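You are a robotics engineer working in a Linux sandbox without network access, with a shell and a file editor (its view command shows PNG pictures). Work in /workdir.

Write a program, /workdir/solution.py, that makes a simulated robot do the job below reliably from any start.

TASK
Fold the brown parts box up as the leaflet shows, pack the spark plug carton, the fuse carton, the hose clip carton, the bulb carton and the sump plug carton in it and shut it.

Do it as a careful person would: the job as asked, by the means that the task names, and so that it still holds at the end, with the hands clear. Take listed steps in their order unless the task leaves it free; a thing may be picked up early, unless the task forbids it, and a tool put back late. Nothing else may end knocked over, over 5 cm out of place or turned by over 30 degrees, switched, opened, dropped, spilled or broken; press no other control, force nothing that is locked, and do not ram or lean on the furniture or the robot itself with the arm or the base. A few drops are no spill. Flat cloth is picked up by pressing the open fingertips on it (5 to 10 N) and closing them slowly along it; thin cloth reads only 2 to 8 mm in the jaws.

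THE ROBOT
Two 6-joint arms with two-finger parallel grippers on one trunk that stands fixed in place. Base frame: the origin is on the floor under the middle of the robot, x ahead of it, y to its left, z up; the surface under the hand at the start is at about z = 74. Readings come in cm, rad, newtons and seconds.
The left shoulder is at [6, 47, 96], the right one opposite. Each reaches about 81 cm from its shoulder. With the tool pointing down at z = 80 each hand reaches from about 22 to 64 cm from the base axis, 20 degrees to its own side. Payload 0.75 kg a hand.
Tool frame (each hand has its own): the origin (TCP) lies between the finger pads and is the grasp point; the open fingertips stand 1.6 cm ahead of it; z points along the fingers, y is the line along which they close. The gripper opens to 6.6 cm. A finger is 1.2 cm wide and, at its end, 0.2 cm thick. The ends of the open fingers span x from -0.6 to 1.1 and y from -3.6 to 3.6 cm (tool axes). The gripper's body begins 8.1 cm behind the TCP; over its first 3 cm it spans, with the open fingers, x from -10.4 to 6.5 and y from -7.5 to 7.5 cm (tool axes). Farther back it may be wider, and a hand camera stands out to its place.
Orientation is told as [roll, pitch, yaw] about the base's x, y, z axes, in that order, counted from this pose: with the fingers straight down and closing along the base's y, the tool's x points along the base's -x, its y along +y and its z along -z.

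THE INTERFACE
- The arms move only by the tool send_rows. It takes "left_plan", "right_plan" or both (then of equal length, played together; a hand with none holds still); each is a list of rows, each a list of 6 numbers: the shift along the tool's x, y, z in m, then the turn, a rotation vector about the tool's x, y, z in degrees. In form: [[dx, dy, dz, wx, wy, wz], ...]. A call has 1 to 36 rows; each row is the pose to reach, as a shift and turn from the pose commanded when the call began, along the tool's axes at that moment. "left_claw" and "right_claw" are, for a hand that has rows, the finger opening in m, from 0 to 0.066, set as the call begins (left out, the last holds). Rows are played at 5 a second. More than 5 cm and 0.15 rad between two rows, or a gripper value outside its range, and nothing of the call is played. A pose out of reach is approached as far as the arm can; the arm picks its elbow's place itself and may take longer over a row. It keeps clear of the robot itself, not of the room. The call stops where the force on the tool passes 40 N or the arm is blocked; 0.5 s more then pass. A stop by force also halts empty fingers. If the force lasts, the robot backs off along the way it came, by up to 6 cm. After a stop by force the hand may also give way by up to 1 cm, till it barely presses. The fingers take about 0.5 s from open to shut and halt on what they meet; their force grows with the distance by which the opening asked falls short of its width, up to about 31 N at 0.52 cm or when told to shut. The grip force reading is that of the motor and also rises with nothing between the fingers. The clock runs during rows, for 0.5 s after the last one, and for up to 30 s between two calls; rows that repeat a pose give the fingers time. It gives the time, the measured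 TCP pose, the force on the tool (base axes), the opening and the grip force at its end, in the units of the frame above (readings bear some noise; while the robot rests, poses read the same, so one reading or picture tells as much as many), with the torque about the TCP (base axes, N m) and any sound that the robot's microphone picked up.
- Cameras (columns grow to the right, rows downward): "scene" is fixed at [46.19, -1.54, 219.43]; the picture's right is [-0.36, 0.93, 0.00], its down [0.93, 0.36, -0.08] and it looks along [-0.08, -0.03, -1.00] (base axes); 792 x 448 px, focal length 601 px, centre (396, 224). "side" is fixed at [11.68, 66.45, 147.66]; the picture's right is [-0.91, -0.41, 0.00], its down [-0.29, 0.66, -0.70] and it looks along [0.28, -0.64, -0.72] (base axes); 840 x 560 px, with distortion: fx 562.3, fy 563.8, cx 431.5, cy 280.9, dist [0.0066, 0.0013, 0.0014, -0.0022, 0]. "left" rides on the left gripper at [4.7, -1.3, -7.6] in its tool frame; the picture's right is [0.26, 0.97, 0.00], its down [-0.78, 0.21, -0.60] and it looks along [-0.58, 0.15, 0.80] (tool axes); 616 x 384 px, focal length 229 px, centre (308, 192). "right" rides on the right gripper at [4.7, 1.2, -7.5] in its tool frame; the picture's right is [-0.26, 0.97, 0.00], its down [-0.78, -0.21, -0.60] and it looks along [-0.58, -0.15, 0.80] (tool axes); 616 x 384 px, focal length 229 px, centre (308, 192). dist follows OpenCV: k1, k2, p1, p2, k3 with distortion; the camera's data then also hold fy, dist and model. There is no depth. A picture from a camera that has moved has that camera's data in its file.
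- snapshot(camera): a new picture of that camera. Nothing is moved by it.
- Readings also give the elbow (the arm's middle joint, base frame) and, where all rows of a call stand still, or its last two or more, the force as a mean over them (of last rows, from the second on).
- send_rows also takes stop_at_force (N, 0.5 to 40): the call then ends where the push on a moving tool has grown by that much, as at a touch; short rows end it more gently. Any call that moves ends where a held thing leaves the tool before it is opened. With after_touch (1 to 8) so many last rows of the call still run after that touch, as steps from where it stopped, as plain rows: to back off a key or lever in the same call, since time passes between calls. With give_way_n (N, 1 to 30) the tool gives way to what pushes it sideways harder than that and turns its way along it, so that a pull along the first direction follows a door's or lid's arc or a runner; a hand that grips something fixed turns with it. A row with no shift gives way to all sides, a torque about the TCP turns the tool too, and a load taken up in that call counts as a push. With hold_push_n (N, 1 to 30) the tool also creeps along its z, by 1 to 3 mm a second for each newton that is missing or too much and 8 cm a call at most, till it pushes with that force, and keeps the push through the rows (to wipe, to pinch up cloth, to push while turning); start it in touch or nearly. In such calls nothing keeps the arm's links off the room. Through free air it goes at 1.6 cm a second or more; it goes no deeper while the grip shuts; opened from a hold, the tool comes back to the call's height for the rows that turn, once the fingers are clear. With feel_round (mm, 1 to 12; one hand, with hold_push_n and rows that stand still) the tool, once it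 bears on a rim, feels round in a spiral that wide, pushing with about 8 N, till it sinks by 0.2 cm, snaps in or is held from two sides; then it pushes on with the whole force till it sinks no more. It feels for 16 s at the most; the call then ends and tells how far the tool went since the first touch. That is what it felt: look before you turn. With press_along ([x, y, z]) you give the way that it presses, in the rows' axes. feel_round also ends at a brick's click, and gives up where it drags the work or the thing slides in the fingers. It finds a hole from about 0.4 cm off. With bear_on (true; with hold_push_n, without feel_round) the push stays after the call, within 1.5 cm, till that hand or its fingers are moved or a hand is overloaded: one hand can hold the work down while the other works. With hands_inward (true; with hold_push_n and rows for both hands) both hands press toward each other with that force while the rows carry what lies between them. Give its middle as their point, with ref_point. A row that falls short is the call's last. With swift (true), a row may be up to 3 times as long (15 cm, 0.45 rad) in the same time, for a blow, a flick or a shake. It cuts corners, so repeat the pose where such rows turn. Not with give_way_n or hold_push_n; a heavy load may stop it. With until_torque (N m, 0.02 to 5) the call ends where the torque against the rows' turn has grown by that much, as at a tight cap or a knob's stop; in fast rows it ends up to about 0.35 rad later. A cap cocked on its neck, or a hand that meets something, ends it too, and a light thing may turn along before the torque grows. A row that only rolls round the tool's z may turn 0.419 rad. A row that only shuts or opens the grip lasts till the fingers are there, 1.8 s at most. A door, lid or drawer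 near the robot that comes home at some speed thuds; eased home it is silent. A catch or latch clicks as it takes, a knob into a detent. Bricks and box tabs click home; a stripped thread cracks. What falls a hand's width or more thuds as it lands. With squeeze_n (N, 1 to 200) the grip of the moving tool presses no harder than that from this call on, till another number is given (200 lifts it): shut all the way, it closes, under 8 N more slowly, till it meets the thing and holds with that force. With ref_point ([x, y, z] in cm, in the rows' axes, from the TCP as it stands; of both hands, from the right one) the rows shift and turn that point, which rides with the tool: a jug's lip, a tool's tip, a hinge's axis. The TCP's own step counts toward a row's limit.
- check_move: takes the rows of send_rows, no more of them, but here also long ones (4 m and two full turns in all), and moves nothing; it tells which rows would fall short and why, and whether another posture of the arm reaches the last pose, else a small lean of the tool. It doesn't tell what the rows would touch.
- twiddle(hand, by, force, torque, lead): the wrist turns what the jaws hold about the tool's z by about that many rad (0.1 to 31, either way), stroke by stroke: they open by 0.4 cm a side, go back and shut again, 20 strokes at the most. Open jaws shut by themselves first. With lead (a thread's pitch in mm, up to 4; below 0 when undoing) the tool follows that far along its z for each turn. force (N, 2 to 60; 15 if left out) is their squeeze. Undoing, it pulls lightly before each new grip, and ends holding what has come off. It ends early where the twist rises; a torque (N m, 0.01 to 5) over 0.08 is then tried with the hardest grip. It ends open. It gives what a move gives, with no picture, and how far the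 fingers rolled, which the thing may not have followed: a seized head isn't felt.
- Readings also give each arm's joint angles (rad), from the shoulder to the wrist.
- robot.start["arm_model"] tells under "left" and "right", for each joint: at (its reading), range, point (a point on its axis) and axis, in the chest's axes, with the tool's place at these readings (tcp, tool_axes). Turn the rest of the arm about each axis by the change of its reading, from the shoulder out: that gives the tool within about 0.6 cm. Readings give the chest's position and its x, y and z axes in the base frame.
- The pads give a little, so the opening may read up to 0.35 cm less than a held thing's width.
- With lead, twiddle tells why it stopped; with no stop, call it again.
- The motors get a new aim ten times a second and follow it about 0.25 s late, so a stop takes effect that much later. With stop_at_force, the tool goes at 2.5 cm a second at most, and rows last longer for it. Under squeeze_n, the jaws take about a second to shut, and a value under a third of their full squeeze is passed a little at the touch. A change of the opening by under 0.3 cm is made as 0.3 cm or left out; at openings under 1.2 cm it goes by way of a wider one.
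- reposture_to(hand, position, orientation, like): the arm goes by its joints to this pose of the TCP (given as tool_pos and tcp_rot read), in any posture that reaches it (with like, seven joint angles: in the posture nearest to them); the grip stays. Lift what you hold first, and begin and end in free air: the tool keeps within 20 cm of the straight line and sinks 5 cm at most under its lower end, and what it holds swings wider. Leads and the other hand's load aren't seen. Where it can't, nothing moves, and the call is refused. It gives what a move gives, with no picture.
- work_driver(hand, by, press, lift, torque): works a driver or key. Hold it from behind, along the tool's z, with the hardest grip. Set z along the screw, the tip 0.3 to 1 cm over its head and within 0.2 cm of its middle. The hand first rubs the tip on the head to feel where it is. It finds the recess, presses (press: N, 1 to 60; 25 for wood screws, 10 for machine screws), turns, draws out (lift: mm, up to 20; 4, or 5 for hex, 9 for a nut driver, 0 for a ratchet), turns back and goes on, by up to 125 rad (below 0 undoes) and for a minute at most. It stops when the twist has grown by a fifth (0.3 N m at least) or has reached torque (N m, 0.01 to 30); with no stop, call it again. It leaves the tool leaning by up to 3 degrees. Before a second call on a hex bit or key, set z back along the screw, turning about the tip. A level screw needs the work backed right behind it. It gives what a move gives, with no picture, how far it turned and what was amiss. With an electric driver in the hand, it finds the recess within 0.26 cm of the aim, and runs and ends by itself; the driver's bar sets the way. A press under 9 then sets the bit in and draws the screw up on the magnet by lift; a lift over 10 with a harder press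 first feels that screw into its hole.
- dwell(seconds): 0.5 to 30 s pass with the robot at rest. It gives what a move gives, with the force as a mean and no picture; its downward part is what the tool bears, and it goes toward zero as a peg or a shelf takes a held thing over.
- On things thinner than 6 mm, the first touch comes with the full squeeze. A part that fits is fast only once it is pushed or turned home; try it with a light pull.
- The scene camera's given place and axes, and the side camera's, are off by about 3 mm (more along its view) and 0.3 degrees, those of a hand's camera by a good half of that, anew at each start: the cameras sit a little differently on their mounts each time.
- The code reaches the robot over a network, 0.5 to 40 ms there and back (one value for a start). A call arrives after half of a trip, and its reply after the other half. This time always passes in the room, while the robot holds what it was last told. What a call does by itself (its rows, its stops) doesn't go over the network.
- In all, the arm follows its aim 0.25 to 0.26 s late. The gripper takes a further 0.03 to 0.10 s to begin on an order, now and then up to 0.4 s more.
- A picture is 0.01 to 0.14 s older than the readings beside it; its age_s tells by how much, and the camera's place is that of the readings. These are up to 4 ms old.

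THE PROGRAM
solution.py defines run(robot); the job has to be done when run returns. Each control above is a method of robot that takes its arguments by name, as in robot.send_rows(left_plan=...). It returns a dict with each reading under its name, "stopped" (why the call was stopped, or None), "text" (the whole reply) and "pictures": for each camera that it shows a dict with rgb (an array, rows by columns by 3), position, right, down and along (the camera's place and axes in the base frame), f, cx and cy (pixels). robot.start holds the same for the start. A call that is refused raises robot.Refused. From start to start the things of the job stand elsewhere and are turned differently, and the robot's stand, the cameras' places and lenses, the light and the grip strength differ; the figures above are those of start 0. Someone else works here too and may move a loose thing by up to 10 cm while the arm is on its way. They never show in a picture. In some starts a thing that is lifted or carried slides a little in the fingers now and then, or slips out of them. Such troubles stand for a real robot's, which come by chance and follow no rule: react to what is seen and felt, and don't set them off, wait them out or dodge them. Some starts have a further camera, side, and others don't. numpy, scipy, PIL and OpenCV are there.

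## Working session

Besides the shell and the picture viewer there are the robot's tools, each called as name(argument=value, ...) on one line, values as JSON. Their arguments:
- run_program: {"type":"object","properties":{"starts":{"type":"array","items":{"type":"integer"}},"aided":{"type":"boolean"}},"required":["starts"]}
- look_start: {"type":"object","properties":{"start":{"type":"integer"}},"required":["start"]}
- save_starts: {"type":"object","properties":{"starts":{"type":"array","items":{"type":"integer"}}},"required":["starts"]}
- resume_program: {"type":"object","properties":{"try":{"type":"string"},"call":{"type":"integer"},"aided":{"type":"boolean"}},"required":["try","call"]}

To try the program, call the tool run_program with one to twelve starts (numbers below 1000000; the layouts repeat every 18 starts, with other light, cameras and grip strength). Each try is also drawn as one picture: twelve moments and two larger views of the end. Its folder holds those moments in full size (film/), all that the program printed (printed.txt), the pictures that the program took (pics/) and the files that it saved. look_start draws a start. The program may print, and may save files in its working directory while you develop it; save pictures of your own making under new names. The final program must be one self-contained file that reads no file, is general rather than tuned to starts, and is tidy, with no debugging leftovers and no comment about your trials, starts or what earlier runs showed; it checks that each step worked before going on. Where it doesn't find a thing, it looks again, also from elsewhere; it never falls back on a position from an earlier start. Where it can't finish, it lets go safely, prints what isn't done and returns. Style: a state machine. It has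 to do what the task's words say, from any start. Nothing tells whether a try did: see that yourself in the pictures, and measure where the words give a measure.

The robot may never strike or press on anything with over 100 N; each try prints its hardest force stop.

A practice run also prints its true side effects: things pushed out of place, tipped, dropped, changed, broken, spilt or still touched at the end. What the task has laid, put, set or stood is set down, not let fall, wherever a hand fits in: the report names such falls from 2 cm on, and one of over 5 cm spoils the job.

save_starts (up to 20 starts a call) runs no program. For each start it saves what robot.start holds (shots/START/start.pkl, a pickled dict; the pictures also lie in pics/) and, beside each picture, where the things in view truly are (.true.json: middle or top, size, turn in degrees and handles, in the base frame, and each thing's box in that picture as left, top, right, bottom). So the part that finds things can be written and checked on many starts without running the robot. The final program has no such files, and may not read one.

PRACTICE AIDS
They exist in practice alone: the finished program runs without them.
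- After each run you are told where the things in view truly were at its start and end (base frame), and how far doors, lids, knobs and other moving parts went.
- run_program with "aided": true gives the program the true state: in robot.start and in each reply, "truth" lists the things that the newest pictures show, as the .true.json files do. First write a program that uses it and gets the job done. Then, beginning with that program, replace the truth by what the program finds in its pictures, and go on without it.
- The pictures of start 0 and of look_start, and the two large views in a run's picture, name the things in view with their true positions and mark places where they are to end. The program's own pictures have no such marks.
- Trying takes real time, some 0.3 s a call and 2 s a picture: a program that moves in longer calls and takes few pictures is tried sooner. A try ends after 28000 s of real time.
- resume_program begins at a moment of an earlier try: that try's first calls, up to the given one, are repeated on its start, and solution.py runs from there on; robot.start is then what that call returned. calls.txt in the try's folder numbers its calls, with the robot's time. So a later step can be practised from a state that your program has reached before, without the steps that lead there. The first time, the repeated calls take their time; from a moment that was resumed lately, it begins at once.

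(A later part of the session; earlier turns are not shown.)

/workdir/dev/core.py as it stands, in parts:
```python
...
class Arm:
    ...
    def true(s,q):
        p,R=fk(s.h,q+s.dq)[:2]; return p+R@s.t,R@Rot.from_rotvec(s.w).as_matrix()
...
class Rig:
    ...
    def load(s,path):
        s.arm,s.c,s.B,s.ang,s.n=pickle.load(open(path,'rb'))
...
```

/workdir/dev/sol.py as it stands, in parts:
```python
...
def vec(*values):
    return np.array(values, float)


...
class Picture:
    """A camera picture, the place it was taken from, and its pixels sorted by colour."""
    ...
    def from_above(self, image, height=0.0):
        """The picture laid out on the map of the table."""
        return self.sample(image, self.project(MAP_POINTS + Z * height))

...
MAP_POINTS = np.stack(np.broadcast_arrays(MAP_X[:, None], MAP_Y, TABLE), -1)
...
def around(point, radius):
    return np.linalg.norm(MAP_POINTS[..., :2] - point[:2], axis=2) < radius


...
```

```bash
cd /workdir; cat > dev/col2.py <<'E'
import cv2,numpy as np,glob,sys
def stats(fn):
    rgb=cv2.GaussianBlur(cv2.imread(fn)[...,::-1].astype(np.float32),(0,0),0.6)
    r,g,b=np.moveaxis(np.log(rgb+8),2,0)
    u,v=r-g,b-g
    light=np.log(rgb.mean(2)+8)
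    table=(u<-0.17)&(u>-0.9)&(abs(v+0.2*(u+0.35))<0.25)&(light>4)
    card=(u>-0.1)&(u<0.5)&(v<-0.14)&(v>-0.8)&(light>4)
    return u,v,light,table,card
for d,cam in (('runs/078_start60','left'),('runs/078_start65','left'),('runs/078_start58','right'),('runs/078_start58','scene')):
    fs=sorted(glob.glob(d+'/pics/*_%s.png'%cam))
    print(d,cam,len(fs))
    for f in fs[:14]+fs[14::max(1,len(fs)//12)]:
        u,v,l,t,c=stats(f)
        print('  ',f[-14:],'table',t.sum(),np.round([np.median(x[t]) for x in (u,v,l)],3),'card',c.sum(),np.round([np.median(x[c]) for x in (u,v,l)],3))
E
python dev/col2.py 2>/dev/null; ls shots | wc -l; ls shots | tr '\n' ' '
```

```text
runs/078_start60 left 25
   s/000_left.png table 80210 [-0.525  0.072  4.915] card 55400 [-0.032 -0.227  4.846]
   s/008_left.png table 92522 [-0.558  0.082  4.921] card 65974 [-0.032 -0.219  4.948]
   s/010_left.png table 78494 [-0.311  0.06   4.86 ] card 73944 [-0.028 -0.231  4.765]
   s/013_left.png table 42230 [-0.425  0.092  4.831] card 79407 [-0.037 -0.219  4.878]
   s/015_left.png table 59441 [-0.24   0.093  4.932] card 82889 [-0.033 -0.223  4.943]
   s/018_left.png table 44836 [-0.309  0.094  4.919] card 117948 [-0.031 -0.218  4.93 ]
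   s/020_left.png table 84578 [-0.544  0.074  4.936] card 60933 [-0.036 -0.216  4.897]
   s/037_left.png table 91873 [-0.562  0.082  4.877] card 66616 [-0.031 -0.222  4.904]
   s/039_left.png table 78743 [-0.32   0.059  5.001] card 73421 [-0.028 -0.23   4.909]
   s/042_left.png table 41805 [-0.447  0.092  4.748] card 79648 [-0.038 -0.22   4.794]
   s/044_left.png table 59829 [-0.24   0.092  4.973] card 82976 [-0.033 -0.222  4.984]
   s/047_left.png table 46190 [-0.307  0.095  4.993] card 118640 [-0.031 -0.218  5.01 ]
   s/049_left.png table 84790 [-0.546  0.075  4.856] card 60979 [-0.036 -0.217  4.816]
   s/066_left.png table 92912 [-0.562  0.082  4.875] card 65641 [-0.031 -0.222  4.902]
   s/068_left.png table 77867 [-0.344  0.061  4.954] card 74397 [-0.028 -0.23   4.863]
   s/073_left.png table 59274 [-0.241  0.092  4.895] card 83211 [-0.033 -0.223  4.905]
   s/078_left.png table 84760 [-0.544  0.074  4.972] card 61162 [-0.036 -0.215  4.933]
   s/097_left.png table 78188 [-0.32   0.059  5.006] card 74263 [-0.028 -0.23   4.912]
   s/102_left.png table 59142 [-0.241  0.092  4.891] card 83184 [-0.033 -0.223  4.9  ]
   s/107_left.png table 83970 [-0.547  0.075  4.818] card 61233 [-0.036 -0.217  4.779]
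runs/078_start65 left 54
   s/000_left.png table 60119 [-0.397  0.007  4.844] card 64200 [ 0.106 -0.291  4.895]
   s/008_left.png table 40105 [-0.444  0.01   4.844] card 80644 [ 0.109 -0.291  4.951]
   s/010_left.png table 25983 [-0.428  0.005  4.769] card 76093 [ 0.119 -0.312  4.808]
   s/013_left.png table 35994 [-0.417  0.019  4.813] card 87478 [ 0.108 -0.295  4.867]
   s/015_left.png table 16471 [-0.424  0.023  4.815] card 96543 [ 0.109 -0.297  4.87 ]
   s/018_left.png table 18274 [-0.45   0.036  4.757] card 124662 [ 0.111 -0.291  4.887]
   s/020_left.png table 48436 [-0.431  0.006  4.737] card 67789 [ 0.109 -0.297  4.791]
   s/047_left.png table 119962 [-0.423  0.012  4.839] card 16419 [ 0.113 -0.29   4.973]
   s/068_left.png table 77616 [-0.419  0.007  4.872] card 34881 [ 0.007 -0.155  5.201]
   s/071_left.png table 87758 [-0.444  0.012  4.778] card 18462 [ 0.118 -0.306  4.904]
   s/095_left.png table 87179 [-0.44   0.013  4.77 ] card 18610 [ 0.113 -0.29   4.924]
   s/098_left.png table 119219 [-0.424  0.013  4.816] card 22212 [ 0.012 -0.163  5.14 ]
   s/121_left.png table 107474 [-0.426  0.017  4.767] card 21058 [ 0.114 -0.295  4.864]
   s/152_left.png table 49675 [-0.434  0.013  4.804] card 59548 [ 0.114 -0.303  4.843]
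   s/160_left.png table 51096 [-0.422  0.009  4.88 ] card 65993 [ 0.112 -0.296  4.95 ]
   s/203_left.png table 81405 [-0.402  0.007  4.752] card 62901 [ 0.112 -0.295  4.891]
   s/283_left.png table 85694 [-0.421  0.016  4.855] card 55448 [ 0.117 -0.303  4.934]
   s/339_left.png table 82895 [-0.42   0.015  4.846] card 52300 [ 0.119 -0.307  4.876]
   s/428_left.png table 64378 [-0.417  0.02   4.882] card 32597 [ 0.128 -0.329  4.832]
   s/467_left.png table 19476 [-0.45   0.044  4.896] card 101644 [ 0.136 -0.335  4.603]
   s/527_left.png table 12458 [-0.452  0.045  4.858] card 108371 [ 0.108 -0.298  4.796]
   s/582_left.png table 49274 [-0.425  0.015  4.909] card 86363 [ 0.123 -0.319  4.834]
   s/633_left.png table 59594 [-0.412  0.014  4.856] card 53382 [ 0.153 -0.358  4.613]
   s/661_left.png table 131759 [-0.436  0.018  4.806] card 10495 [ 0.163 -0.38   4.578]
runs/078_start58 right 47
   /000_right.png table 62447 [-0.409  0.044  4.775] card 55275 [ 0.147 -0.267  4.846]
   /026_right.png table 38524 [-0.404  0.032  4.77 ] card 79626 [ 0.148 -0.268  4.841]
   /028_right.png table 37643 [-0.405  0.037  4.83 ] card 85096 [ 0.148 -0.275  4.816]
   /031_right.png table 11266 [-0.361  0.014  4.787] card 74600 [ 0.157 -0.284  4.827]
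   /033_right.png table 23592 [-0.381  0.022  4.8  ] card 69187 [ 0.153 -0.276  4.841]
   /036_right.png table 28890 [-0.399  0.026  4.839] card 102871 [ 0.144 -0.261  4.966]
   /038_right.png table 45600 [-0.413  0.048  4.795] card 89312 [ 0.146 -0.27   4.819]
   /105_right.png table 64070 [-0.402  0.046  4.797] card 70398 [ 0.143 -0.26   4.942]
   /114_right.png table 62713 [-0.39   0.045  4.881] card 67733 [ 0.143 -0.258  4.998]
   /119_right.png table 21070 [-0.376  0.014  4.865] card 99575 [ 0.143 -0.263  4.96 ]
   /144_right.png table 16168 [-0.356  0.015  4.924] card 113961 [ 0.144 -0.265  4.947]
   /172_right.png table 15922 [-0.357  0.014  4.788] card 113577 [ 0.145 -0.272  4.789]
   /191_right.png table 15092 [-0.369  0.021  4.795] card 114002 [ 0.146 -0.268  4.838]
   /218_right.png table 13203 [-0.367  0.02   4.875] card 115760 [ 0.147 -0.269  4.887]
   /225_right.png table 56835 [-0.405  0.049  4.822] card 67496 [ 0.15  -0.268  4.901]
   /256_right.png table 3233 [-0.338  0.014  4.779] card 130031 [ 0.146 -0.269  4.812]
   /298_right.png table 8860 [-0.341  0.008  4.771] card 120658 [ 0.146 -0.27   4.809]
   /377_right.png table 28406 [-0.409  0.031  4.761] card 82059 [ 0.149 -0.274  4.779]
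   /396_right.png table 56663 [-0.409  0.049  4.735] card 64067 [ 0.149 -0.271  4.8  ]
   /434_right.png table 80259 [-0.402  0.046  4.757] card 45540 [ 0.156 -0.29   4.737]
   /485_right.png table 82926 [-0.416  0.05   4.739] card 60995 [ 0.156 -0.283  4.755]
   /511_right.png table 57695 [-0.425  0.058  4.839] card 52266 [ 0.163 -0.297  4.75 ]
   /625_right.png table 99409 [-0.409  0.05   4.736] card 5346 [ 0.146 -0.294  4.658]
   /659_right.png table 62062 [-0.403  0.026  4.706] card 25509 [ 0.183 -0.327  4.326]
   /683_right.png table 48753 [-0.375  0.021  4.786] card 30334 [ 0.19  -0.337  4.346]
runs/078_start58 scene 43
   /000_scene.png table 80397 [-4.010e-01  2.000e-03  4.737e+00] card 66843 [ 0.123 -0.234  4.848]
   /004_scene.png table 110072 [-0.407  0.007  4.742] card 78850 [ 0.079 -0.197  4.902]
   /005_scene.png table 110067 [-0.411  0.007  4.718] card 78960 [ 0.08  -0.198  4.878]
   /042_scene.png table 110073 [-0.411  0.007  4.718] card 78979 [ 0.08  -0.199  4.878]
   /043_scene.png table 110054 [-0.411  0.007  4.718] card 79013 [ 0.08  -0.198  4.878]
   /106_scene.png table 93176 [-4.120e-01  4.000e-03  4.692e+00] card 68266 [ 0.097 -0.214  4.836]
   /115_scene.png table 93727 [-4.070e-01  2.000e-03  4.682e+00] card 67119 [ 0.091 -0.207  4.85 ]
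   /120_scene.png table 92028 [-4.080e-01  2.000e-03  4.686e+00] card 62960 [ 0.078 -0.199  4.862]
   /145_scene.png table 95225 [-4.09e-01  4.00e-03  4.70e+00] card 61240 [ 0.076 -0.196  4.84 ]
   /173_scene.png table 99757 [-4.070e-01  2.000e-03  4.695e+00] card 56746 [ 0.072 -0.194  4.889]
   /192_scene.png table 94692 [-0.409  0.007  4.686] card 64498 [ 0.075 -0.195  4.904]
   /219_scene.png table 96078 [-4.080e-01  4.000e-03  4.687e+00] card 61332 [ 0.074 -0.194  4.904]
   /226_scene.png table 98759 [-4.07e-01  1.00e-03  4.68e+00] card 63330 [ 0.079 -0.198  4.842]
   /234_scene.png table 98281 [-4.07e-01  1.00e-03  4.68e+00] card 63081 [ 0.08  -0.199  4.839]
   /239_scene.png table 97810 [-4.080e-01  1.000e-03  4.679e+00] card 61698 [ 0.077 -0.198  4.844]
   /277_scene.png table 95601 [-0.406  0.     4.687] card 58391 [ 0.074 -0.196  4.838]
   /369_scene.png table 100631 [-0.405  0.     4.686] card 57481 [ 0.071 -0.192  4.925]
   /389_scene.png table 99687 [-4.060e-01  1.000e-03  4.675e+00] card 62501 [ 0.072 -0.192  4.946]
   /424_scene.png table 99847 [-0.408 -0.     4.698] card 59971 [ 0.068 -0.188  4.983]
   /466_scene.png table 97257 [-4.020e-01 -2.000e-03  4.683e+00] card 60449 [ 0.068 -0.188  4.981]
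   /504_scene.png table 99553 [-4.060e-01 -1.000e-03  4.672e+00] card 58280 [ 0.07  -0.191  4.962]
   /543_scene.png table 106126 [-4.100e-01  4.000e-03  4.673e+00] card 57120 [ 0.071 -0.192  4.938]
   /620_scene.png table 114425 [-0.411  0.007  4.687] card 57340 [ 0.068 -0.188  4.99 ]
   /716_scene.png table 108643 [-4.070e-01  3.000e-03  4.686e+00] card 45245 [ 0.068 -0.191  4.956]
18
0 1 10 11 12 13 14 15 16 17 2 3 4 5 6 7 8 9 
```

save_starts(starts=[1000,1001,1002,1003,1004,1005,1006,1007,1008,1009,1010,1011,1012,1013,1014,1015,1016,1017,1018,1019])

```text
shots/1000: start.pkl, pics/000_scene.true.json, pics/000_right.true.json, pics/000_left.true.json, pics/000_side.true.json
shots/1001: start.pkl, pics/000_scene.true.json, pics/000_right.true.json, pics/000_left.true.json, pics/000_side.true.json
shots/1002: start.pkl, pics/000_scene.true.json, pics/000_right.true.json, pics/000_left.true.json, pics/000_side.true.json
shots/1003: start.pkl, pics/000_scene.true.json, pics/000_right.true.json, pics/000_left.true.json, pics/000_side.true.json
shots/1004: start.pkl, pics/000_scene.true.json, pics/000_right.true.json, pics/000_left.true.json, pics/000_side.true.json
shots/1005: start.pkl, pics/000_scene.true.json, pics/000_right.true.json, pics/000_left.true.json, pics/000_side.true.json
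shots/1006: start.pkl, pics/000_scene.true.json, pics/000_right.true.json, pics/000_left.true.json, pics/000_side.true.json
shots/1007: start.pkl, pics/000_scene.true.json, pics/000_right.true.json, pics/000_left.true.json, pics/000_side.true.json
shots/1008: start.pkl, pics/000_scene.true.json, pics/000_right.true.json, pics/000_left.true.json, pics/000_side.true.json
shots/1009: start.pkl, pics/000_scene.true.json, pics/000_right.true.json, pics/000_left.true.json, pics/000_side.true.json
shots/1010: start.pkl, pics/000_scene.true.json, pics/000_right.true.json, pics/000_left.true.json, pics/000_side.true.json
shots/1011: start.pkl, pics/000_scene.true.json, pics/000_right.true.json, pics/000_left.true.json, pics/000_side.true.json
shots/1012: start.pkl, pics/000_scene.true.json, pics/000_right.true.json, pics/000_left.true.json, pics/000_side.true.json
shots/1013: start.pkl, pics/000_scene.true.json, pics/000_right.true.json, pics/000_left.true.json, pics/000_side.true.json
shots/1014: start.pkl, pics/000_scene.true.json, pics/000_right.true.json, pics/000_left.true.json, pics/000_side.true.json
shots/1015: start.pkl, pics/000_scene.true.json, pics/000_right.true.json, pics/000_left.true.json, pics/000_side.true.json
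shots/1016: start.pkl, pics/000_scene.true.json, pics/000_right.true.json, pics/000_left.true.json, pics/000_side.true.json
shots/1017: start.pkl, pics/000_scene.true.json, pics/000_right.true.json, pics/000_left.true.json, pics/000_side.true.json
shots/1018: start.pkl, pics/000_scene.true.json, pics/000_right.true.json, pics/000_left.true.json, pics/000_side.true.json
shots/1019: start.pkl, pics/000_scene.true.json, pics/000_right.true.json, pics/000_left.true.json, pics/000_side.true.json
```

save_starts(starts=[1020,1021,1022,1023,1024,1025,1026,1027,1028,1029,1030,1031,1032,1033,1034,1035,1036,1037,1038,1039])

```text
shots/1020: start.pkl, pics/000_scene.true.json, pics/000_right.true.json, pics/000_left.true.json, pics/000_side.true.json
shots/1021: start.pkl, pics/000_scene.true.json, pics/000_right.true.json, pics/000_left.true.json, pics/000_side.true.json
shots/1022: start.pkl, pics/000_scene.true.json, pics/000_right.true.json, pics/000_left.true.json, pics/000_side.true.json
shots/1023: start.pkl, pics/000_scene.true.json, pics/000_right.true.json, pics/000_left.true.json, pics/000_side.true.json
shots/1024: start.pkl, pics/000_scene.true.json, pics/000_right.true.json, pics/000_left.true.json, pics/000_side.true.json
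shots/1025: start.pkl, pics/000_scene.true.json, pics/000_right.true.json, pics/000_left.true.json, pics/000_side.true.json
shots/1026: start.pkl, pics/000_scene.true.json, pics/000_right.true.json, pics/000_left.true.json, pics/000_side.true.json
shots/1027: start.pkl, pics/000_scene.true.json, pics/000_right.true.json, pics/000_left.true.json, pics/000_side.true.json
shots/1028: start.pkl, pics/000_scene.true.json, pics/000_right.true.json, pics/000_left.true.json, pics/000_side.true.json
shots/1029: start.pkl, pics/000_scene.true.json, pics/000_right.true.json, pics/000_left.true.json, pics/000_side.true.json
shots/1030: start.pkl, pics/000_scene.true.json, pics/000_right.true.json, pics/000_left.true.json, pics/000_side.true.json
shots/1031: start.pkl, pics/000_scene.true.json, pics/000_right.true.json, pics/000_left.true.json, pics/000_side.true.json
shots/1032: start.pkl, pics/000_scene.true.json, pics/000_right.true.json, pics/000_left.true.json, pics/000_side.true.json
shots/1033: start.pkl, pics/000_scene.true.json, pics/000_right.true.json, pics/000_left.true.json, pics/000_side.true.json
shots/1034: start.pkl, pics/000_scene.true.json, pics/000_right.true.json, pics/000_left.true.json, pics/000_side.true.json
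shots/1035: start.pkl, pics/000_scene.true.json, pics/000_right.true.json, pics/000_left.true.json, pics/000_side.true.json
shots/1036: start.pkl, pics/000_scene.true.json, pics/000_right.true.json, pics/000_left.true.json, pics/000_side.true.json
shots/1037: start.pkl, pics/000_scene.true.json, pics/000_right.true.json, pics/000_left.true.json, pics/000_side.true.json
shots/1038: start.pkl, pics/000_scene.true.json, pics/000_right.true.json, pics/000_left.true.json, pics/000_side.true.json
shots/1039: start.pkl, pics/000_scene.true.json, pics/000_right.true.json, pics/000_left.true.json, pics/000_side.true.json
```

save_starts(starts=[1040,1041,1042,1043,1044,1045,1046,1047,1048,1049,1050,1051,1052,1053,1054,1055,1056,1057,1058,1059])

```text
shots/1040: start.pkl, pics/000_scene.true.json, pics/000_right.true.json, pics/000_left.true.json, pics/000_side.true.json
shots/1041: start.pkl, pics/000_scene.true.json, pics/000_right.true.json, pics/000_left.true.json, pics/000_side.true.json
shots/1042: start.pkl, pics/000_scene.true.json, pics/000_right.true.json, pics/000_left.true.json, pics/000_side.true.json
shots/1043: start.pkl, pics/000_scene.true.json, pics/000_right.true.json, pics/000_left.true.json, pics/000_side.true.json
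shots/1044: start.pkl, pics/000_scene.true.json, pics/000_right.true.json, pics/000_left.true.json, pics/000_side.true.json
shots/1045: start.pkl, pics/000_scene.true.json, pics/000_right.true.json, pics/000_left.true.json, pics/000_side.true.json
shots/1046: start.pkl, pics/000_scene.true.json, pics/000_right.true.json, pics/000_left.true.json, pics/000_side.true.json
shots/1047: start.pkl, pics/000_scene.true.json, pics/000_right.true.json, pics/000_left.true.json, pics/000_side.true.json
shots/1048: start.pkl, pics/000_scene.true.json, pics/000_right.true.json, pics/000_left.true.json, pics/000_side.true.json
shots/1049: start.pkl, pics/000_scene.true.json, pics/000_right.true.json, pics/000_left.true.json, pics/000_side.true.json
shots/1050: start.pkl, pics/000_scene.true.json, pics/000_right.true.json, pics/000_left.true.json, pics/000_side.true.json
shots/1051: start.pkl, pics/000_scene.true.json, pics/000_right.true.json, pics/000_left.true.json, pics/000_side.true.json
shots/1052: start.pkl, pics/000_scene.true.json, pics/000_right.true.json, pics/000_left.true.json, pics/000_side.true.json
shots/1053: start.pkl, pics/000_scene.true.json, pics/000_right.true.json, pics/000_left.true.json, pics/000_side.true.json
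shots/1054: start.pkl, pics/000_scene.true.json, pics/000_right.true.json, pics/000_left.true.json, pics/000_side.true.json
shots/1055: start.pkl, pics/000_scene.true.json, pics/000_right.true.json, pics/000_left.true.json, pics/000_side.true.json
shots/1056: start.pkl, pics/000_scene.true.json, pics/000_right.true.json, pics/000_left.true.json, pics/000_side.true.json
shots/1057: start.pkl, pics/000_scene.true.json, pics/000_right.true.json, pics/000_left.true.json, pics/000_side.true.json
shots/1058: start.pkl, pics/000_scene.true.json, pics/000_right.true.json, pics/000_left.true.json, pics/000_side.true.json
shots/1059: start.pkl, pics/000_scene.true.json, pics/000_right.true.json, pics/000_left.true.json, pics/000_side.true.json
```

save_starts(starts=[60,1061,1062,1063,1064,1065,1066,1067,1068,1069,1070,1071,1072,1073,1074,1075,1076,1077,1078,1079])

```text
shots/60: start.pkl, pics/000_scene.true.json, pics/000_right.true.json, pics/000_left.true.json, pics/000_side.true.json
shots/1061: start.pkl, pics/000_scene.true.json, pics/000_right.true.json, pics/000_left.true.json, pics/000_side.true.json
shots/1062: start.pkl, pics/000_scene.true.json, pics/000_right.true.json, pics/000_left.true.json, pics/000_side.true.json
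shots/1063: start.pkl, pics/000_scene.true.json, pics/000_right.true.json, pics/000_left.true.json, pics/000_side.true.json
shots/1064: start.pkl, pics/000_scene.true.json, pics/000_right.true.json, pics/000_left.true.json, pics/000_side.true.json
shots/1065: start.pkl, pics/000_scene.true.json, pics/000_right.true.json, pics/000_left.true.json, pics/000_side.true.json
shots/1066: start.pkl, pics/000_scene.true.json, pics/000_right.true.json, pics/000_left.true.json, pics/000_side.true.json
shots/1067: start.pkl, pics/000_scene.true.json, pics/000_right.true.json, pics/000_left.true.json, pics/000_side.true.json
shots/1068: start.pkl, pics/000_scene.true.json, pics/000_right.true.json, pics/000_left.true.json, pics/000_side.true.json
shots/1069: start.pkl, pics/000_scene.true.json, pics/000_right.true.json, pics/000_left.true.json, pics/000_side.true.json
shots/1070: start.pkl, pics/000_scene.true.json, pics/000_right.true.json, pics/000_left.true.json, pics/000_side.true.json
shots/1071: start.pkl, pics/000_scene.true.json, pics/000_right.true.json, pics/000_left.true.json, pics/000_side.true.json
shots/1072: start.pkl, pics/000_scene.true.json, pics/000_right.true.json, pics/000_left.true.json, pics/000_side.true.json
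shots/1073: start.pkl, pics/000_scene.true.json, pics/000_right.true.json, pics/000_left.true.json, pics/000_side.true.json
shots/1074: start.pkl, pics/000_scene.true.json, pics/000_right.true.json, pics/000_left.true.json, pics/000_side.true.json
shots/1075: start.pkl, pics/000_scene.true.json, pics/000_right.true.json, pics/000_left.true.json, pics/000_side.true.json
shots/1076: start.pkl, pics/000_scene.true.json, pics/000_right.true.json, pics/000_left.true.json, pics/000_side.true.json
shots/1077: start.pkl, pics/000_scene.true.json, pics/000_right.true.json, pics/000_left.true.json, pics/000_side.true.json
shots/1078: start.pkl, pics/000_scene.true.json, pics/000_right.true.json, pics/000_left.true.json, pics/000_side.true.json
shots/1079: start.pkl, pics/000_scene.true.json, pics/000_right.true.json, pics/000_left.true.json, pics/000_side.true.json
```

```bash
cd /workdir; cat src/c_motion.py; cat shots/1000/pics/000_scene.true.json | head -c 1500
```

```text
# ---------------------------------------------------------------- the arms

OPEN = 6.6
FINGERTIP = vec(0.25, 0, 1.6)
FINGERTIP_CORNERS = np.array([(0.85, -OPEN / 2, 1.6), (0.85, OPEN / 2, 1.6)])
TOOL_DOWN = np.diag([-1.0, 1.0, -1.0])
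LINKS = np.array([(0, 0, 0), (5.955, 0, 30), (0, 0, 30), (0, 0, 0), (0, 0, 0), (0, 0, 19.97)])
JOINT_RANGE = np.array([(-3.05, 3.05), (-1.81, 1.22), (0.04, 3.1), (-3.05, 3.05), (-1.83, 2.19), (-3.05, 3.05)])
STIFFNESS = vec(43, 265, 227, 30, 80, 20)  # N m / rad
SAG = vec(0, 0.00185, 0.0015, 0.01, 0.0035, 0)  # rad per N m of the arm's own weight
FRICTION = vec(0.0045, 0.002, 0.007, 0.003, 0.0025, 0.003)  # rad by which a joint trails its aim
FRICTION_GAIN = vec(0, 0.001, 0, 0, 0, 0)

Plan = namedtuple('Plan', 'arm rows claw push learn')


def gripper_points(gap):
    """Points on the gripper in its tool frame: rail, both cameras, wrist and fingers."""
    blocks = (((-1.5, 2), (-7.5, 7.5), (-10, -7.2)), ((2, 6.8), (-2.6, 2.6), (-10, -7.2)),
              ((-11.2, -6.5), (-2.2, 2.2), (-13.3, -9)), ((-3, 3), (-3, 3), (-22, -10)))
    fingers = [(0.25 + across * min(0.6 + 0.32 * up, 2.7),
                side * (gap / 2 + 0.07 * up + outer * min(0.2 + 0.43 * up, 2.4)), 1.6 - up)
               for up in np.arange(0, 8.9, 0.55) for across in (-1, 0, 1) for side in (-1, 1) for outer in (0, 1)]
    return np.vstack([grid(*block, step=1.5) for block in blocks] + [fingers])


class Arm:
    """One arm: its kinematics, its calibration, and aims that make up for its soft joints."""

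    def __init__(self, name, reply):
        self.name, self.side = name, 1 if name == 'left' else -1
        self.shoulder = vec(6, 47 * self.side, 96)
        self.joint_axes = np.array([-self.side * Z, Y, Y, -self.side * Z, Y, -self.side * Z])
        self.offset = np.zeros(6)  # true joint angles less the readings
        self.mount = np.zeros(6)  # shift and turn of the camera on the tool
        self.read(reply)
        self.restart()

    def read(self, reply):
        turn = Rotation.from_euler('xyz', reply[self.name + '_tcp_rot']).as_matrix()
        self.reading = Pose(vec(*reply[self.name + '_tool_pos']), turn @ TOOL_DOWN)
        self.q = np.delete(reply[self.name + '_joint angles'], 2)
        implied = self.inverse(self.reading)
        if implied is not None and abs(implied - self.q).max() < 0.004:
            self.q = (self.q + implied) / 2
        self.force = vec(*reply[self.name + '_ft_force'])
        self.gap = reply[self.name + '_finger_gap']

    def restart(self):
        """Take the place where the arm stands as its aim, as the robot does after a stop."""
        self.wanted, self.goal = self.q, self.pose
        self.sent = self.q + self.lag(self.q, 0)
        self.bias, self.heading, self.push = np.zeros(6), np.zeros(6), np.zeros(3)
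        self.learned = np.zeros(6)  # the part of the bias that has not been played yet

    def chain(self, q):
        """The tool's pose, and each joint's axis and a point on it."""
        p, R, axes, pivots = self.shoulder, np.eye(3), [], []
        for angle, axis, link in zip(q, self.joint_axes, LINKS):
            axes.append(R @ axis)
            pivots.append(p)
            R = R @ rot(axis * angle)
            p = p + R @ link
        return Pose(p, R), np.array(axes), np.array(pivots)

    def forward(self, q):
        return self.chain(q)[0]

    @property
    def pose(self):
        return self.forward(self.q + self.offset)

    def wrist(self, pose):
        return pose.p - pose.R @ LINKS[5] - self.shoulder

    def inverse(self, pose):
        wrist, upper, lower = self.wrist(pose), np.linalg.norm(LINKS[1]), LINKS[2, 2]
        bend = (wrist @ wrist - upper ** 2 - lower ** 2) / (2 * upper * lower)
        if abs(bend) > 1:
            return None
        bend, crook = math.acos(bend), math.atan2(LINKS[1, 0], LINKS[1, 2])
        swing = math.atan2(wrist[1], wrist[0])
        tip = (math.atan2(math.hypot(*wrist[:2]), wrist[2]) - crook
               - math.atan2(lower * math.sin(bend), upper + lower * math.cos(bend)))
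        M = (rot(Z * swing) @ rot(Y * (tip + bend + crook))).T @ pose.R
        return vec(swing, tip, bend + crook, math.atan2(M[1, 2], M[0, 2]), math.acos(np.clip(M[2, 2], -1, 1)),
                   math.atan2(M[2, 1], -M[2, 0])) * self.joint_axes.sum(1)

    def reaches(self, pose, margin=0.0):
        q = self.inverse(pose)
        low, high = JOINT_RANGE.T + self.offset
        return q is not None and ((q > low + margin) & (q < high - margin)).all()

    def solve(self, pose):
        """Joint readings at which the tool truly has a pose."""
        if not self.reaches(pose):
            raise Trouble(f'the {self.name} arm cannot reach {np.round(pose.p).tolist()}')
        return self.inverse(pose) - self.offset

    def raised(self, pose, height):
        """A pose lifted by a height, and drawn toward the shoulder if it would be too far."""
        wrist = self.wrist(pose) + Z * height
        excess = max(0, math.hypot(*wrist[:2]) - math.sqrt(58 ** 2 - wrist[2] ** 2))
        return Pose(pose.p + Z * height - unit(wrist * [1, 1, 0]) * excess, pose.R)

    def lag(self, q, heading):
        """How far the joints stay behind their aims, by weight and by friction."""
        (p, R), axes, pivots = self.chain(q)
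        load = np.zeros(6)
        for mass, centre, joints in ((1.2, pivots[2], 2), (0.9, pivots[3], 3), (0.9, p - R @ [1, 0, 12], 6)):
            load[:joints] += mass * 0.098 * np.cross(axes[:joints], centre - pivots[:joints])[:, 2]
        return SAG * load + heading * (FRICTION + FRICTION_GAIN * abs(load))

    def aim(self, q, push):
        """Joint aims that bring the arm to q and let its fingertips push with a force there."""
        self.heading = np.clip(self.heading + (q - self.wanted) / 0.002, -1, 1)
        self.wanted = q
        (p, R), axes, pivots = self.chain(q)
        torque = np.cross(axes, p + R @ FINGERTIP - pivots) @ push / 100
        aims = q + self.lag(q, self.heading) + self.bias + torque / STIFFNESS
        return aims.clip(JOINT_RANGE[:, 0] + 0.012, JOINT_RANGE[:, 1] - 0.012)

    def line(self, poses, step=1.0, turn=0.1, rest=0, claw=None, push=None, learn=False):
        """Plan straight moves through poses, so many cm and rad a row, then some rows of rest."""
        rows, a = [], self.goal
        for b in poses:
            count = math.ceil(max(1, np.linalg.norm(b.p - a.p) / step, turn_between(a.R, b.R) / turn))
            whole = rotvec(a.R.T @ b.R)
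            for share in np.arange(1, count + 1) / count:
                rows.append(self.solve(Pose(a.p + (b.p - a.p) * share, a.R @ rot(whole * share))))
            a = b
        self.goal = a
        return Plan(self, rows + rows[-1:] * rest, claw, push, learn)

    def swing(self, pose, rest=0, claw=None):
        """Plan a move through free air in which all joints turn evenly."""
        followed = self.q + self.lag(self.q, self.heading)
        if not self.push.any() and np.linalg.norm(self.forward(followed).p - self.forward(self.sent).p) > 1.1:
            self.sent = followed  # the robot has cut an aim short
        way = self.solve(pose) - self.wanted
        poses = [self.forward(self.wanted + way * k / 8) for k in range(9)]
        count = math.ceil(8 * max(max(np.linalg.norm(a.p - b.p) / 3.5, turn_between(a.R, b.R) / 0.125, 0.1)
                                  for a, b in zip(poses, poses[1:])))
        self.goal, self.bias = pose, np.zeros(6)
        rows = [self.wanted + way * min(1, k / count) for k in range(1, count + rest + 1)]
        return Plan(self, rows, claw, np.zeros(3), False)

    def camera(self, on_tool, q):
        """The camera's true pose, from its told pose in the tool frame and the joint readings."""
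        p, R = self.forward(q + self.offset)
        return Pose(p + R @ (on_tool.p + self.mount[:3]), R @ rot(self.mount[3:]) @ on_tool.R)


class Rig:
    """Plays the arms' plans on the robot and takes its pictures."""

    def __init__(self, robot):
        self.robot = robot
        self.arms = [Arm(name, robot.start) for name in HANDS]
        self.scene_pose = None
        self.carrying = None  # the arm that holds a carton, and the pose in which it took it

    def take(self, reply):
        for arm in self.arms:
            arm.read(reply)
        return reply

    def dwell(self, seconds):
        self.take(self.robot.dwell(seconds=seconds))

    def reposture(self, arm, position):
        """Go to a place with the fingers down; afterwards the arm's aim is known exactly."""
        q = arm.inverse(Pose(position, TOOL_DOWN))
        self.take(self.robot.reposture_to(hand=arm.name, position=position.tolist(), orientation=[0, 0, 0],
                                          like=np.insert(q, 2, 0).tolist()))
        arm.restart()
        arm.sent = q

    def play(self, *plans, **options):
        count = max(len(plan.rows) for plan in plans)
        before = {plan.arm: plan.arm.q for plan in plans}
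        aims = []
        for arm, rows, _, push, _ in plans:
            change = 0 if push is None else push - arm.push
            pushes = [arm.push + change * min(1, (k + 1) / min(count, 3)) for k in range(count)]
            aims.append([arm.sent] + [arm.aim(rows[min(k, len(rows) - 1)], pushes[k]) for k in range(count)])
            arm.push = arm.push + change
        rows = self.subdivide(list(before), np.array(aims).swapaxes(0, 1))
        options.update({plan.arm.name + '_claw': plan.claw / 100 for plan in plans if plan.claw is not None})
        while rows:
            rows = rows[self.send(list(before), rows[:36], options):]
        for arm, *_, learn in plans:
            trailing = (abs(arm.q - before[arm]) > 0.004) & (abs(arm.heading) > 0.9)
            arm.learned = 0.8 * (arm.wanted - arm.q) * trailing * learn
            arm.bias += arm.learned

    @staticmethod
    def subdivide(arms, aims):
        """Rows of joint aims, with rows put in where a step is longer than the robot takes."""
        rows = []
        for a, b in zip(aims, aims[1:]):
            for count in range(1, 40):
                between = [a + (b - a) * k / count for k in range(count + 1)]
                poses = [[arm.forward(row[k]) for row in between] for k, arm in enumerate(arms)]
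                if all(np.linalg.norm(m.p - n.p) < 4.5 and turn_between(m.R, n.R) < 0.14
                       for each in poses for m, n in zip(each, each[1:])):
                    break
            rows += between[1:]
        return rows

    def send(self, arms, rows, options):
        """Send rows of joint aims as one call; tell how many of them are done with."""
        plans = {}
        for k, arm in enumerate(arms):
            p, R = arm.forward(arm.sent)
            plans[arm.name + '_plan'] = [vec(*R.T @ (pose.p - p) / 100, *np.degrees(rotvec(R.T @ pose.R))).tolist()
                                         for pose in (arm.forward(row[k]) for row in rows)]
        reply = self.take(self.robot.send_rows(**plans, **options))
        for k, arm in enumerate(arms):
            arm.sent = rows[-1][k]
        if not reply['stopped']:
            return len(rows)
        lost_hold = 'left the tool' in reply['text']
        if self.carrying or not lost_hold:
            for arm in self.arms:
                arm.restart()
            raise Trouble(reply['stopped'])
        aims = np.array([arm.sent for arm in self.arms])
        for arm in self.arms:
            arm.sent = arm.q + arm.lag(arm.q, 0)
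        done = int(re.search(r'in row (\d+)', reply['text'])[1])
        aims[[self.arms.index(arm) for arm in arms]] = rows[min(done, len(rows)) - 1]
        self.send(self.arms, self.subdivide(self.arms, np.array([[arm.sent for arm in self.arms], aims]))[:36], {})
        return done

    def settle(self, arm, tolerance):
        """Shift the aims until the arm's readings meet its goal."""
        for _ in range(3):
            if np.linalg.norm(arm.pose.p - arm.goal.p) < tolerance:
                return
            if arm.force[2] > 14 and arm.pose.p[2] > arm.goal.p[2] + 0.4:
                raise Trouble(f'the {arm.name} hand has come down on something')
            short = arm.wanted - arm.q
            behind = short * arm.heading > 0
            beyond = ~behind & (abs(short) > 0.0012)
            arm.bias += short * (behind + 0.7 * beyond) - arm.learned
            arm.heading = np.where(beyond, np.sign(short), arm.heading)
            self.play(Plan(arm, [arm.wanted] * 2, None, None, False))

    def hand_picture(self, arm):
        picture = Picture(self.robot.snapshot(camera=arm.name)['pictures'][arm.name])
        (p, R), (eye, axes) = arm.reading, picture.pose
        picture.on_tool = Pose(R.T @ (eye - p), R.T @ axes)
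        picture.pose = arm.camera(picture.on_tool, arm.q)
        picture.slack = (0.5, 1.2) if np.linalg.norm(arm.push) > 3 else (0.15, 0.4)
        return picture

    def scene_picture(self):
        return Picture(self.robot.snapshot(camera='scene')['pictures']['scene'], self.scene_pose, (0.03, 0.03))

    def calibrate(self, sightings):
        """Fit joint offsets and camera mounts to each arm's sightings of the blank.

        Gives the shift and the turn about the origin's vertical by which the blank was misplaced.
        """
        def errors(values):
            shift, turn = vec(*values[24:26], 0), rot(Z * values[26])
            parts = [values / np.concatenate([np.repeat([0.03, 0.2, 0.004], [6, 3, 3])] * 2 + [[0.7, 0.7, 0.007]])]
            for arm, own, (views, tips) in zip(self.arms, values[:24].reshape(2, 12), sightings):
                arm.offset, arm.mount = own[:6], own[6:]
                for q, picture in views:
                    p, R = arm.camera(picture.on_tool, q)
                    parts += [(p - turn @ picture.pose.p - shift) / 0.08, rotvec(R @ (turn @ picture.pose.R).T) / 0.004]
                lens = copy.copy(picture)
                lens.pose = Pose(picture.on_tool.p + own[6:9], rot(own[9:]) @ picture.on_tool.R)
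                parts.append((lens.project(FINGERTIP_CORNERS) - tips).ravel() / 0.8)
            return np.concatenate(parts)

        values = least_squares(errors, np.zeros(27), loss='soft_l1', f_scale=2, x_scale='jac').x
        if np.median(abs(errors(values))) > 1.5:
            raise Trouble('the hand cameras disagree about the blank')
        for arm in self.arms:
            arm.goal = arm.forward(arm.wanted + arm.offset)
        return vec(*values[24:26], 0), values[26]


{"time_s": 0.0, "things": [{"name": "brown parts box", "centre": [42.6, 4.8, 74.1], "size": [20.3, 14.8, 0.3], "yaw": -174.0, "tilt": 0, "foot_top_z": [74.0, 74.3], "box": [331, 153, 420, 259]}, {"name": "spark plug carton", "centre": [31.6, 30.9, 75.1], "size": [9.0, 2.3, 2.3], "yaw": 39.0, "tilt": 0, "foot_top_z": [74.0, 76.3], "box": [241, 255, 281, 292]}, {"name": "brown parts box inside", "top": [42.6, 4.7, 74.3], "size": [17.6, 11.1], "yaw": -174.0}, {"name": "fuse carton", "centre": [64.3, 34.3, 75.0], "size": [7.0, 2.8, 2.0], "yaw": 89.0, "tilt": 0, "foot_top_z": [74.0, 76.0], "box": [211, 123, 244, 142]}, {"name": "hose clip carton", "centre": [35.3, 41.6, 75.2], "size": [6.5, 3.4, 2.4], "yaw": 37.0, "tilt": 0, "foot_top_z": [74.0, 76.4], "box": [199, 254, 226, 282]}, {"name": "bulb carton", "centre": [25.8, -39.1, 75.1], "size": [6.0, 3.4, 2.2], "yaw": -57.0, "tilt": 0, "foot_top_z": [74.0, 76.2], "box": [574, 245, 597, 262]}, {"name": "sump plug carton", "centre": [53.7, -40.7, 75.1], "size": [5.5, 4.0, 2.2], "yaw": 44.0, "tilt": 0, "foot_top_z": [74.0, 76.2], "box": [552, 108, 585, 139]}, {"name": "brown parts box inner wall", "centre": [40.9, 20.8, 74.1], "handles": [[40.7, 22.6, 74.1]], "moves": "turns", "axis": [0.99, 0.11, 0.0], "pivot": [41.2, 18.2, 74.1], "now": -0.0, "shut_open":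 [90.0, 0.0], "box": [284, 180, 326, 270]}, {"name": "brown parts box wall top", "centre": [41.2, 17.8, 74.1], "moves": "turns", "axis": [0.99, 0.11, 0.0], "pivot": [41.3, 17.5, 74.
```

```bash
cd /workdir/dev; cat > col3.py <<'E'
import pickle,glob,json,numpy as np,cv2,os
import sol
from sol import *
rows={}
for d in sorted(glob.glob('../shots/*'),key=lambda s:int(s.split('/')[-1])):
    st=pickle.load(open(d+'/start.pkl','rb'))
    th=json.load(open(d+'/pics/000_scene.true.json'))['things']
    b=[t for t in th if t['name']=='brown parts box']
    if not b: continue
    c=vec(*b[0]['centre'])
    for cam,data in st['pictures'].items():
        P=Picture(data)
        rgb=cv2.GaussianBlur(data['rgb'].astype(np.float32),(0,0),0.6)
        r,g,bl=np.moveaxis(np.log(rgb+8),2,0)
        u,v=P.from_above(r-g),P.from_above(bl-g)
        l=P.from_above(P.light)
        near=around(c,13)&(l>4.2)
        card=near&(v<-0.12)&(u>-0.15)
        far=(abs(MAP_POINTS[...,0]-38)<15)&(abs(MAP_POINTS[...,1])<50)&(l>4.2)&(u<-0.15)
        if card.sum()<50 or far.sum()<50: print(d,cam,card.sum(),far.sum()); continue
        rows.setdefault(cam,[]).append([int(d.split('/')[-1]),np.median(u[card]),np.median(v[card]),np.median(u[far]),np.median(v[far]),np.median(l[card]),np.median(l[far]),card.sum(),far.sum()])
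np.set_printoptions(precision=3,suppress=True,linewidth=150)
for cam,r in rows.items():
    r=np.array(r)
    print(cam,len(r))
    for p in (0,5,50,95,100): print('  ',p,np.percentile(r[:,1:],p,0))
    print('   diff',np.percentile(r[:,1:3]-r[:,3:5],(0,50,100),0).ravel())
    print('   worst',r[np.argsort(r[:,1])[:4],:5])
E
python col3.py
```

```text
../shots/1013 left 0 613
scene 98
   0 [   0.119   -0.401   -0.427   -0.073    4.59     4.565  819.    3360.   ]
   5 [   0.153   -0.394   -0.402   -0.057    4.649    4.606 1087.55  3741.95 ]
   50 [   0.195   -0.348   -0.343   -0.017    4.775    4.727 1931.    4835.5  ]
   95 [   0.238   -0.305   -0.285    0.026    4.934    4.901 2124.    6085.15 ]
   100 [   0.258   -0.282   -0.249    0.054    5.055    4.995 2125.    6790.   ]
   diff [ 0.483 -0.362  0.54  -0.333  0.601 -0.291]
   worst [[1049.       0.119   -0.311   -0.427    0.03 ]
 [   9.       0.128   -0.287   -0.408    0.041]
 [   4.       0.143   -0.306   -0.374    0.022]
 [1023.       0.149   -0.31    -0.398    0.017]]
right 98
   0 [   0.129   -0.378   -0.429   -0.048    4.672    4.652  261.    1070.   ]
   5 [   0.154   -0.364   -0.414   -0.036    4.834    4.709 1119.25  1986.6  ]
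   50 [   0.184   -0.317   -0.382    0.006    4.959    4.837 1574.5   2873.5  ]
   95 [   0.24    -0.277   -0.31     0.045    5.14     5.014 1862.75  3867.65 ]
   100 [   0.278   -0.259   -0.284    0.062    5.239    5.092 2072.    4334.   ]
   diff [ 0.503 -0.344  0.563 -0.323  0.589 -0.293]
   worst [[1022.       0.129   -0.288   -0.397    0.013]
 [1058.       0.135   -0.297   -0.429    0.027]
 [1014.       0.146   -0.281   -0.415    0.043]
 [1031.       0.152   -0.291   -0.414    0.032]]
left 97
   0 [  -0.03    -0.392   -0.534   -0.07     4.568    4.601  246.    1155.   ]
   5 [   0.128   -0.366   -0.375   -0.054    4.755    4.771  731.8   1671.4  ]
   50 [   0.185   -0.322   -0.317   -0.019    4.903    4.898 1461.    2921.   ]
   95 [   0.231   -0.283   -0.267    0.021    5.045    5.025 1802.4   3939.   ]
   100 [   0.259   -0.231   -0.234    0.079    5.14     5.131 1841.    4374.   ]
   diff [ 0.469 -0.339  0.503 -0.305  0.534 -0.282]
   worst [[  60.      -0.03    -0.231   -0.534    0.079]
 [1004.       0.099   -0.261   -0.416    0.048]
 [1009.       0.1     -0.287   -0.405    0.02 ]
 [1056.       0.112   -0.28    -0.383    0.012]]
side 98
   0 [   0.108   -0.399   -0.479   -0.062    4.597    4.609  874.    3564.   ]
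   5 [   0.152   -0.382   -0.416   -0.052    4.672    4.633 1162.95  3874.95 ]
   50 [   0.196   -0.34    -0.366   -0.014    4.827    4.763 2116.5   5574.5  ]
   95 [   0.242   -0.296   -0.286    0.024    5.003    4.955 2125.    6524.3  ]
   100 [   0.259   -0.257   -0.255    0.064    5.124    5.056 2125.    6794.   ]
   diff [ 0.465 -0.353  0.563 -0.327  0.607 -0.295]
   worst [[   8.       0.108   -0.289   -0.479    0.047]
 [1061.       0.129   -0.306   -0.415    0.012]
 [   9.       0.139   -0.296   -0.432    0.023]
 [1026.       0.148   -0.286   -0.411    0.03 ]]
```

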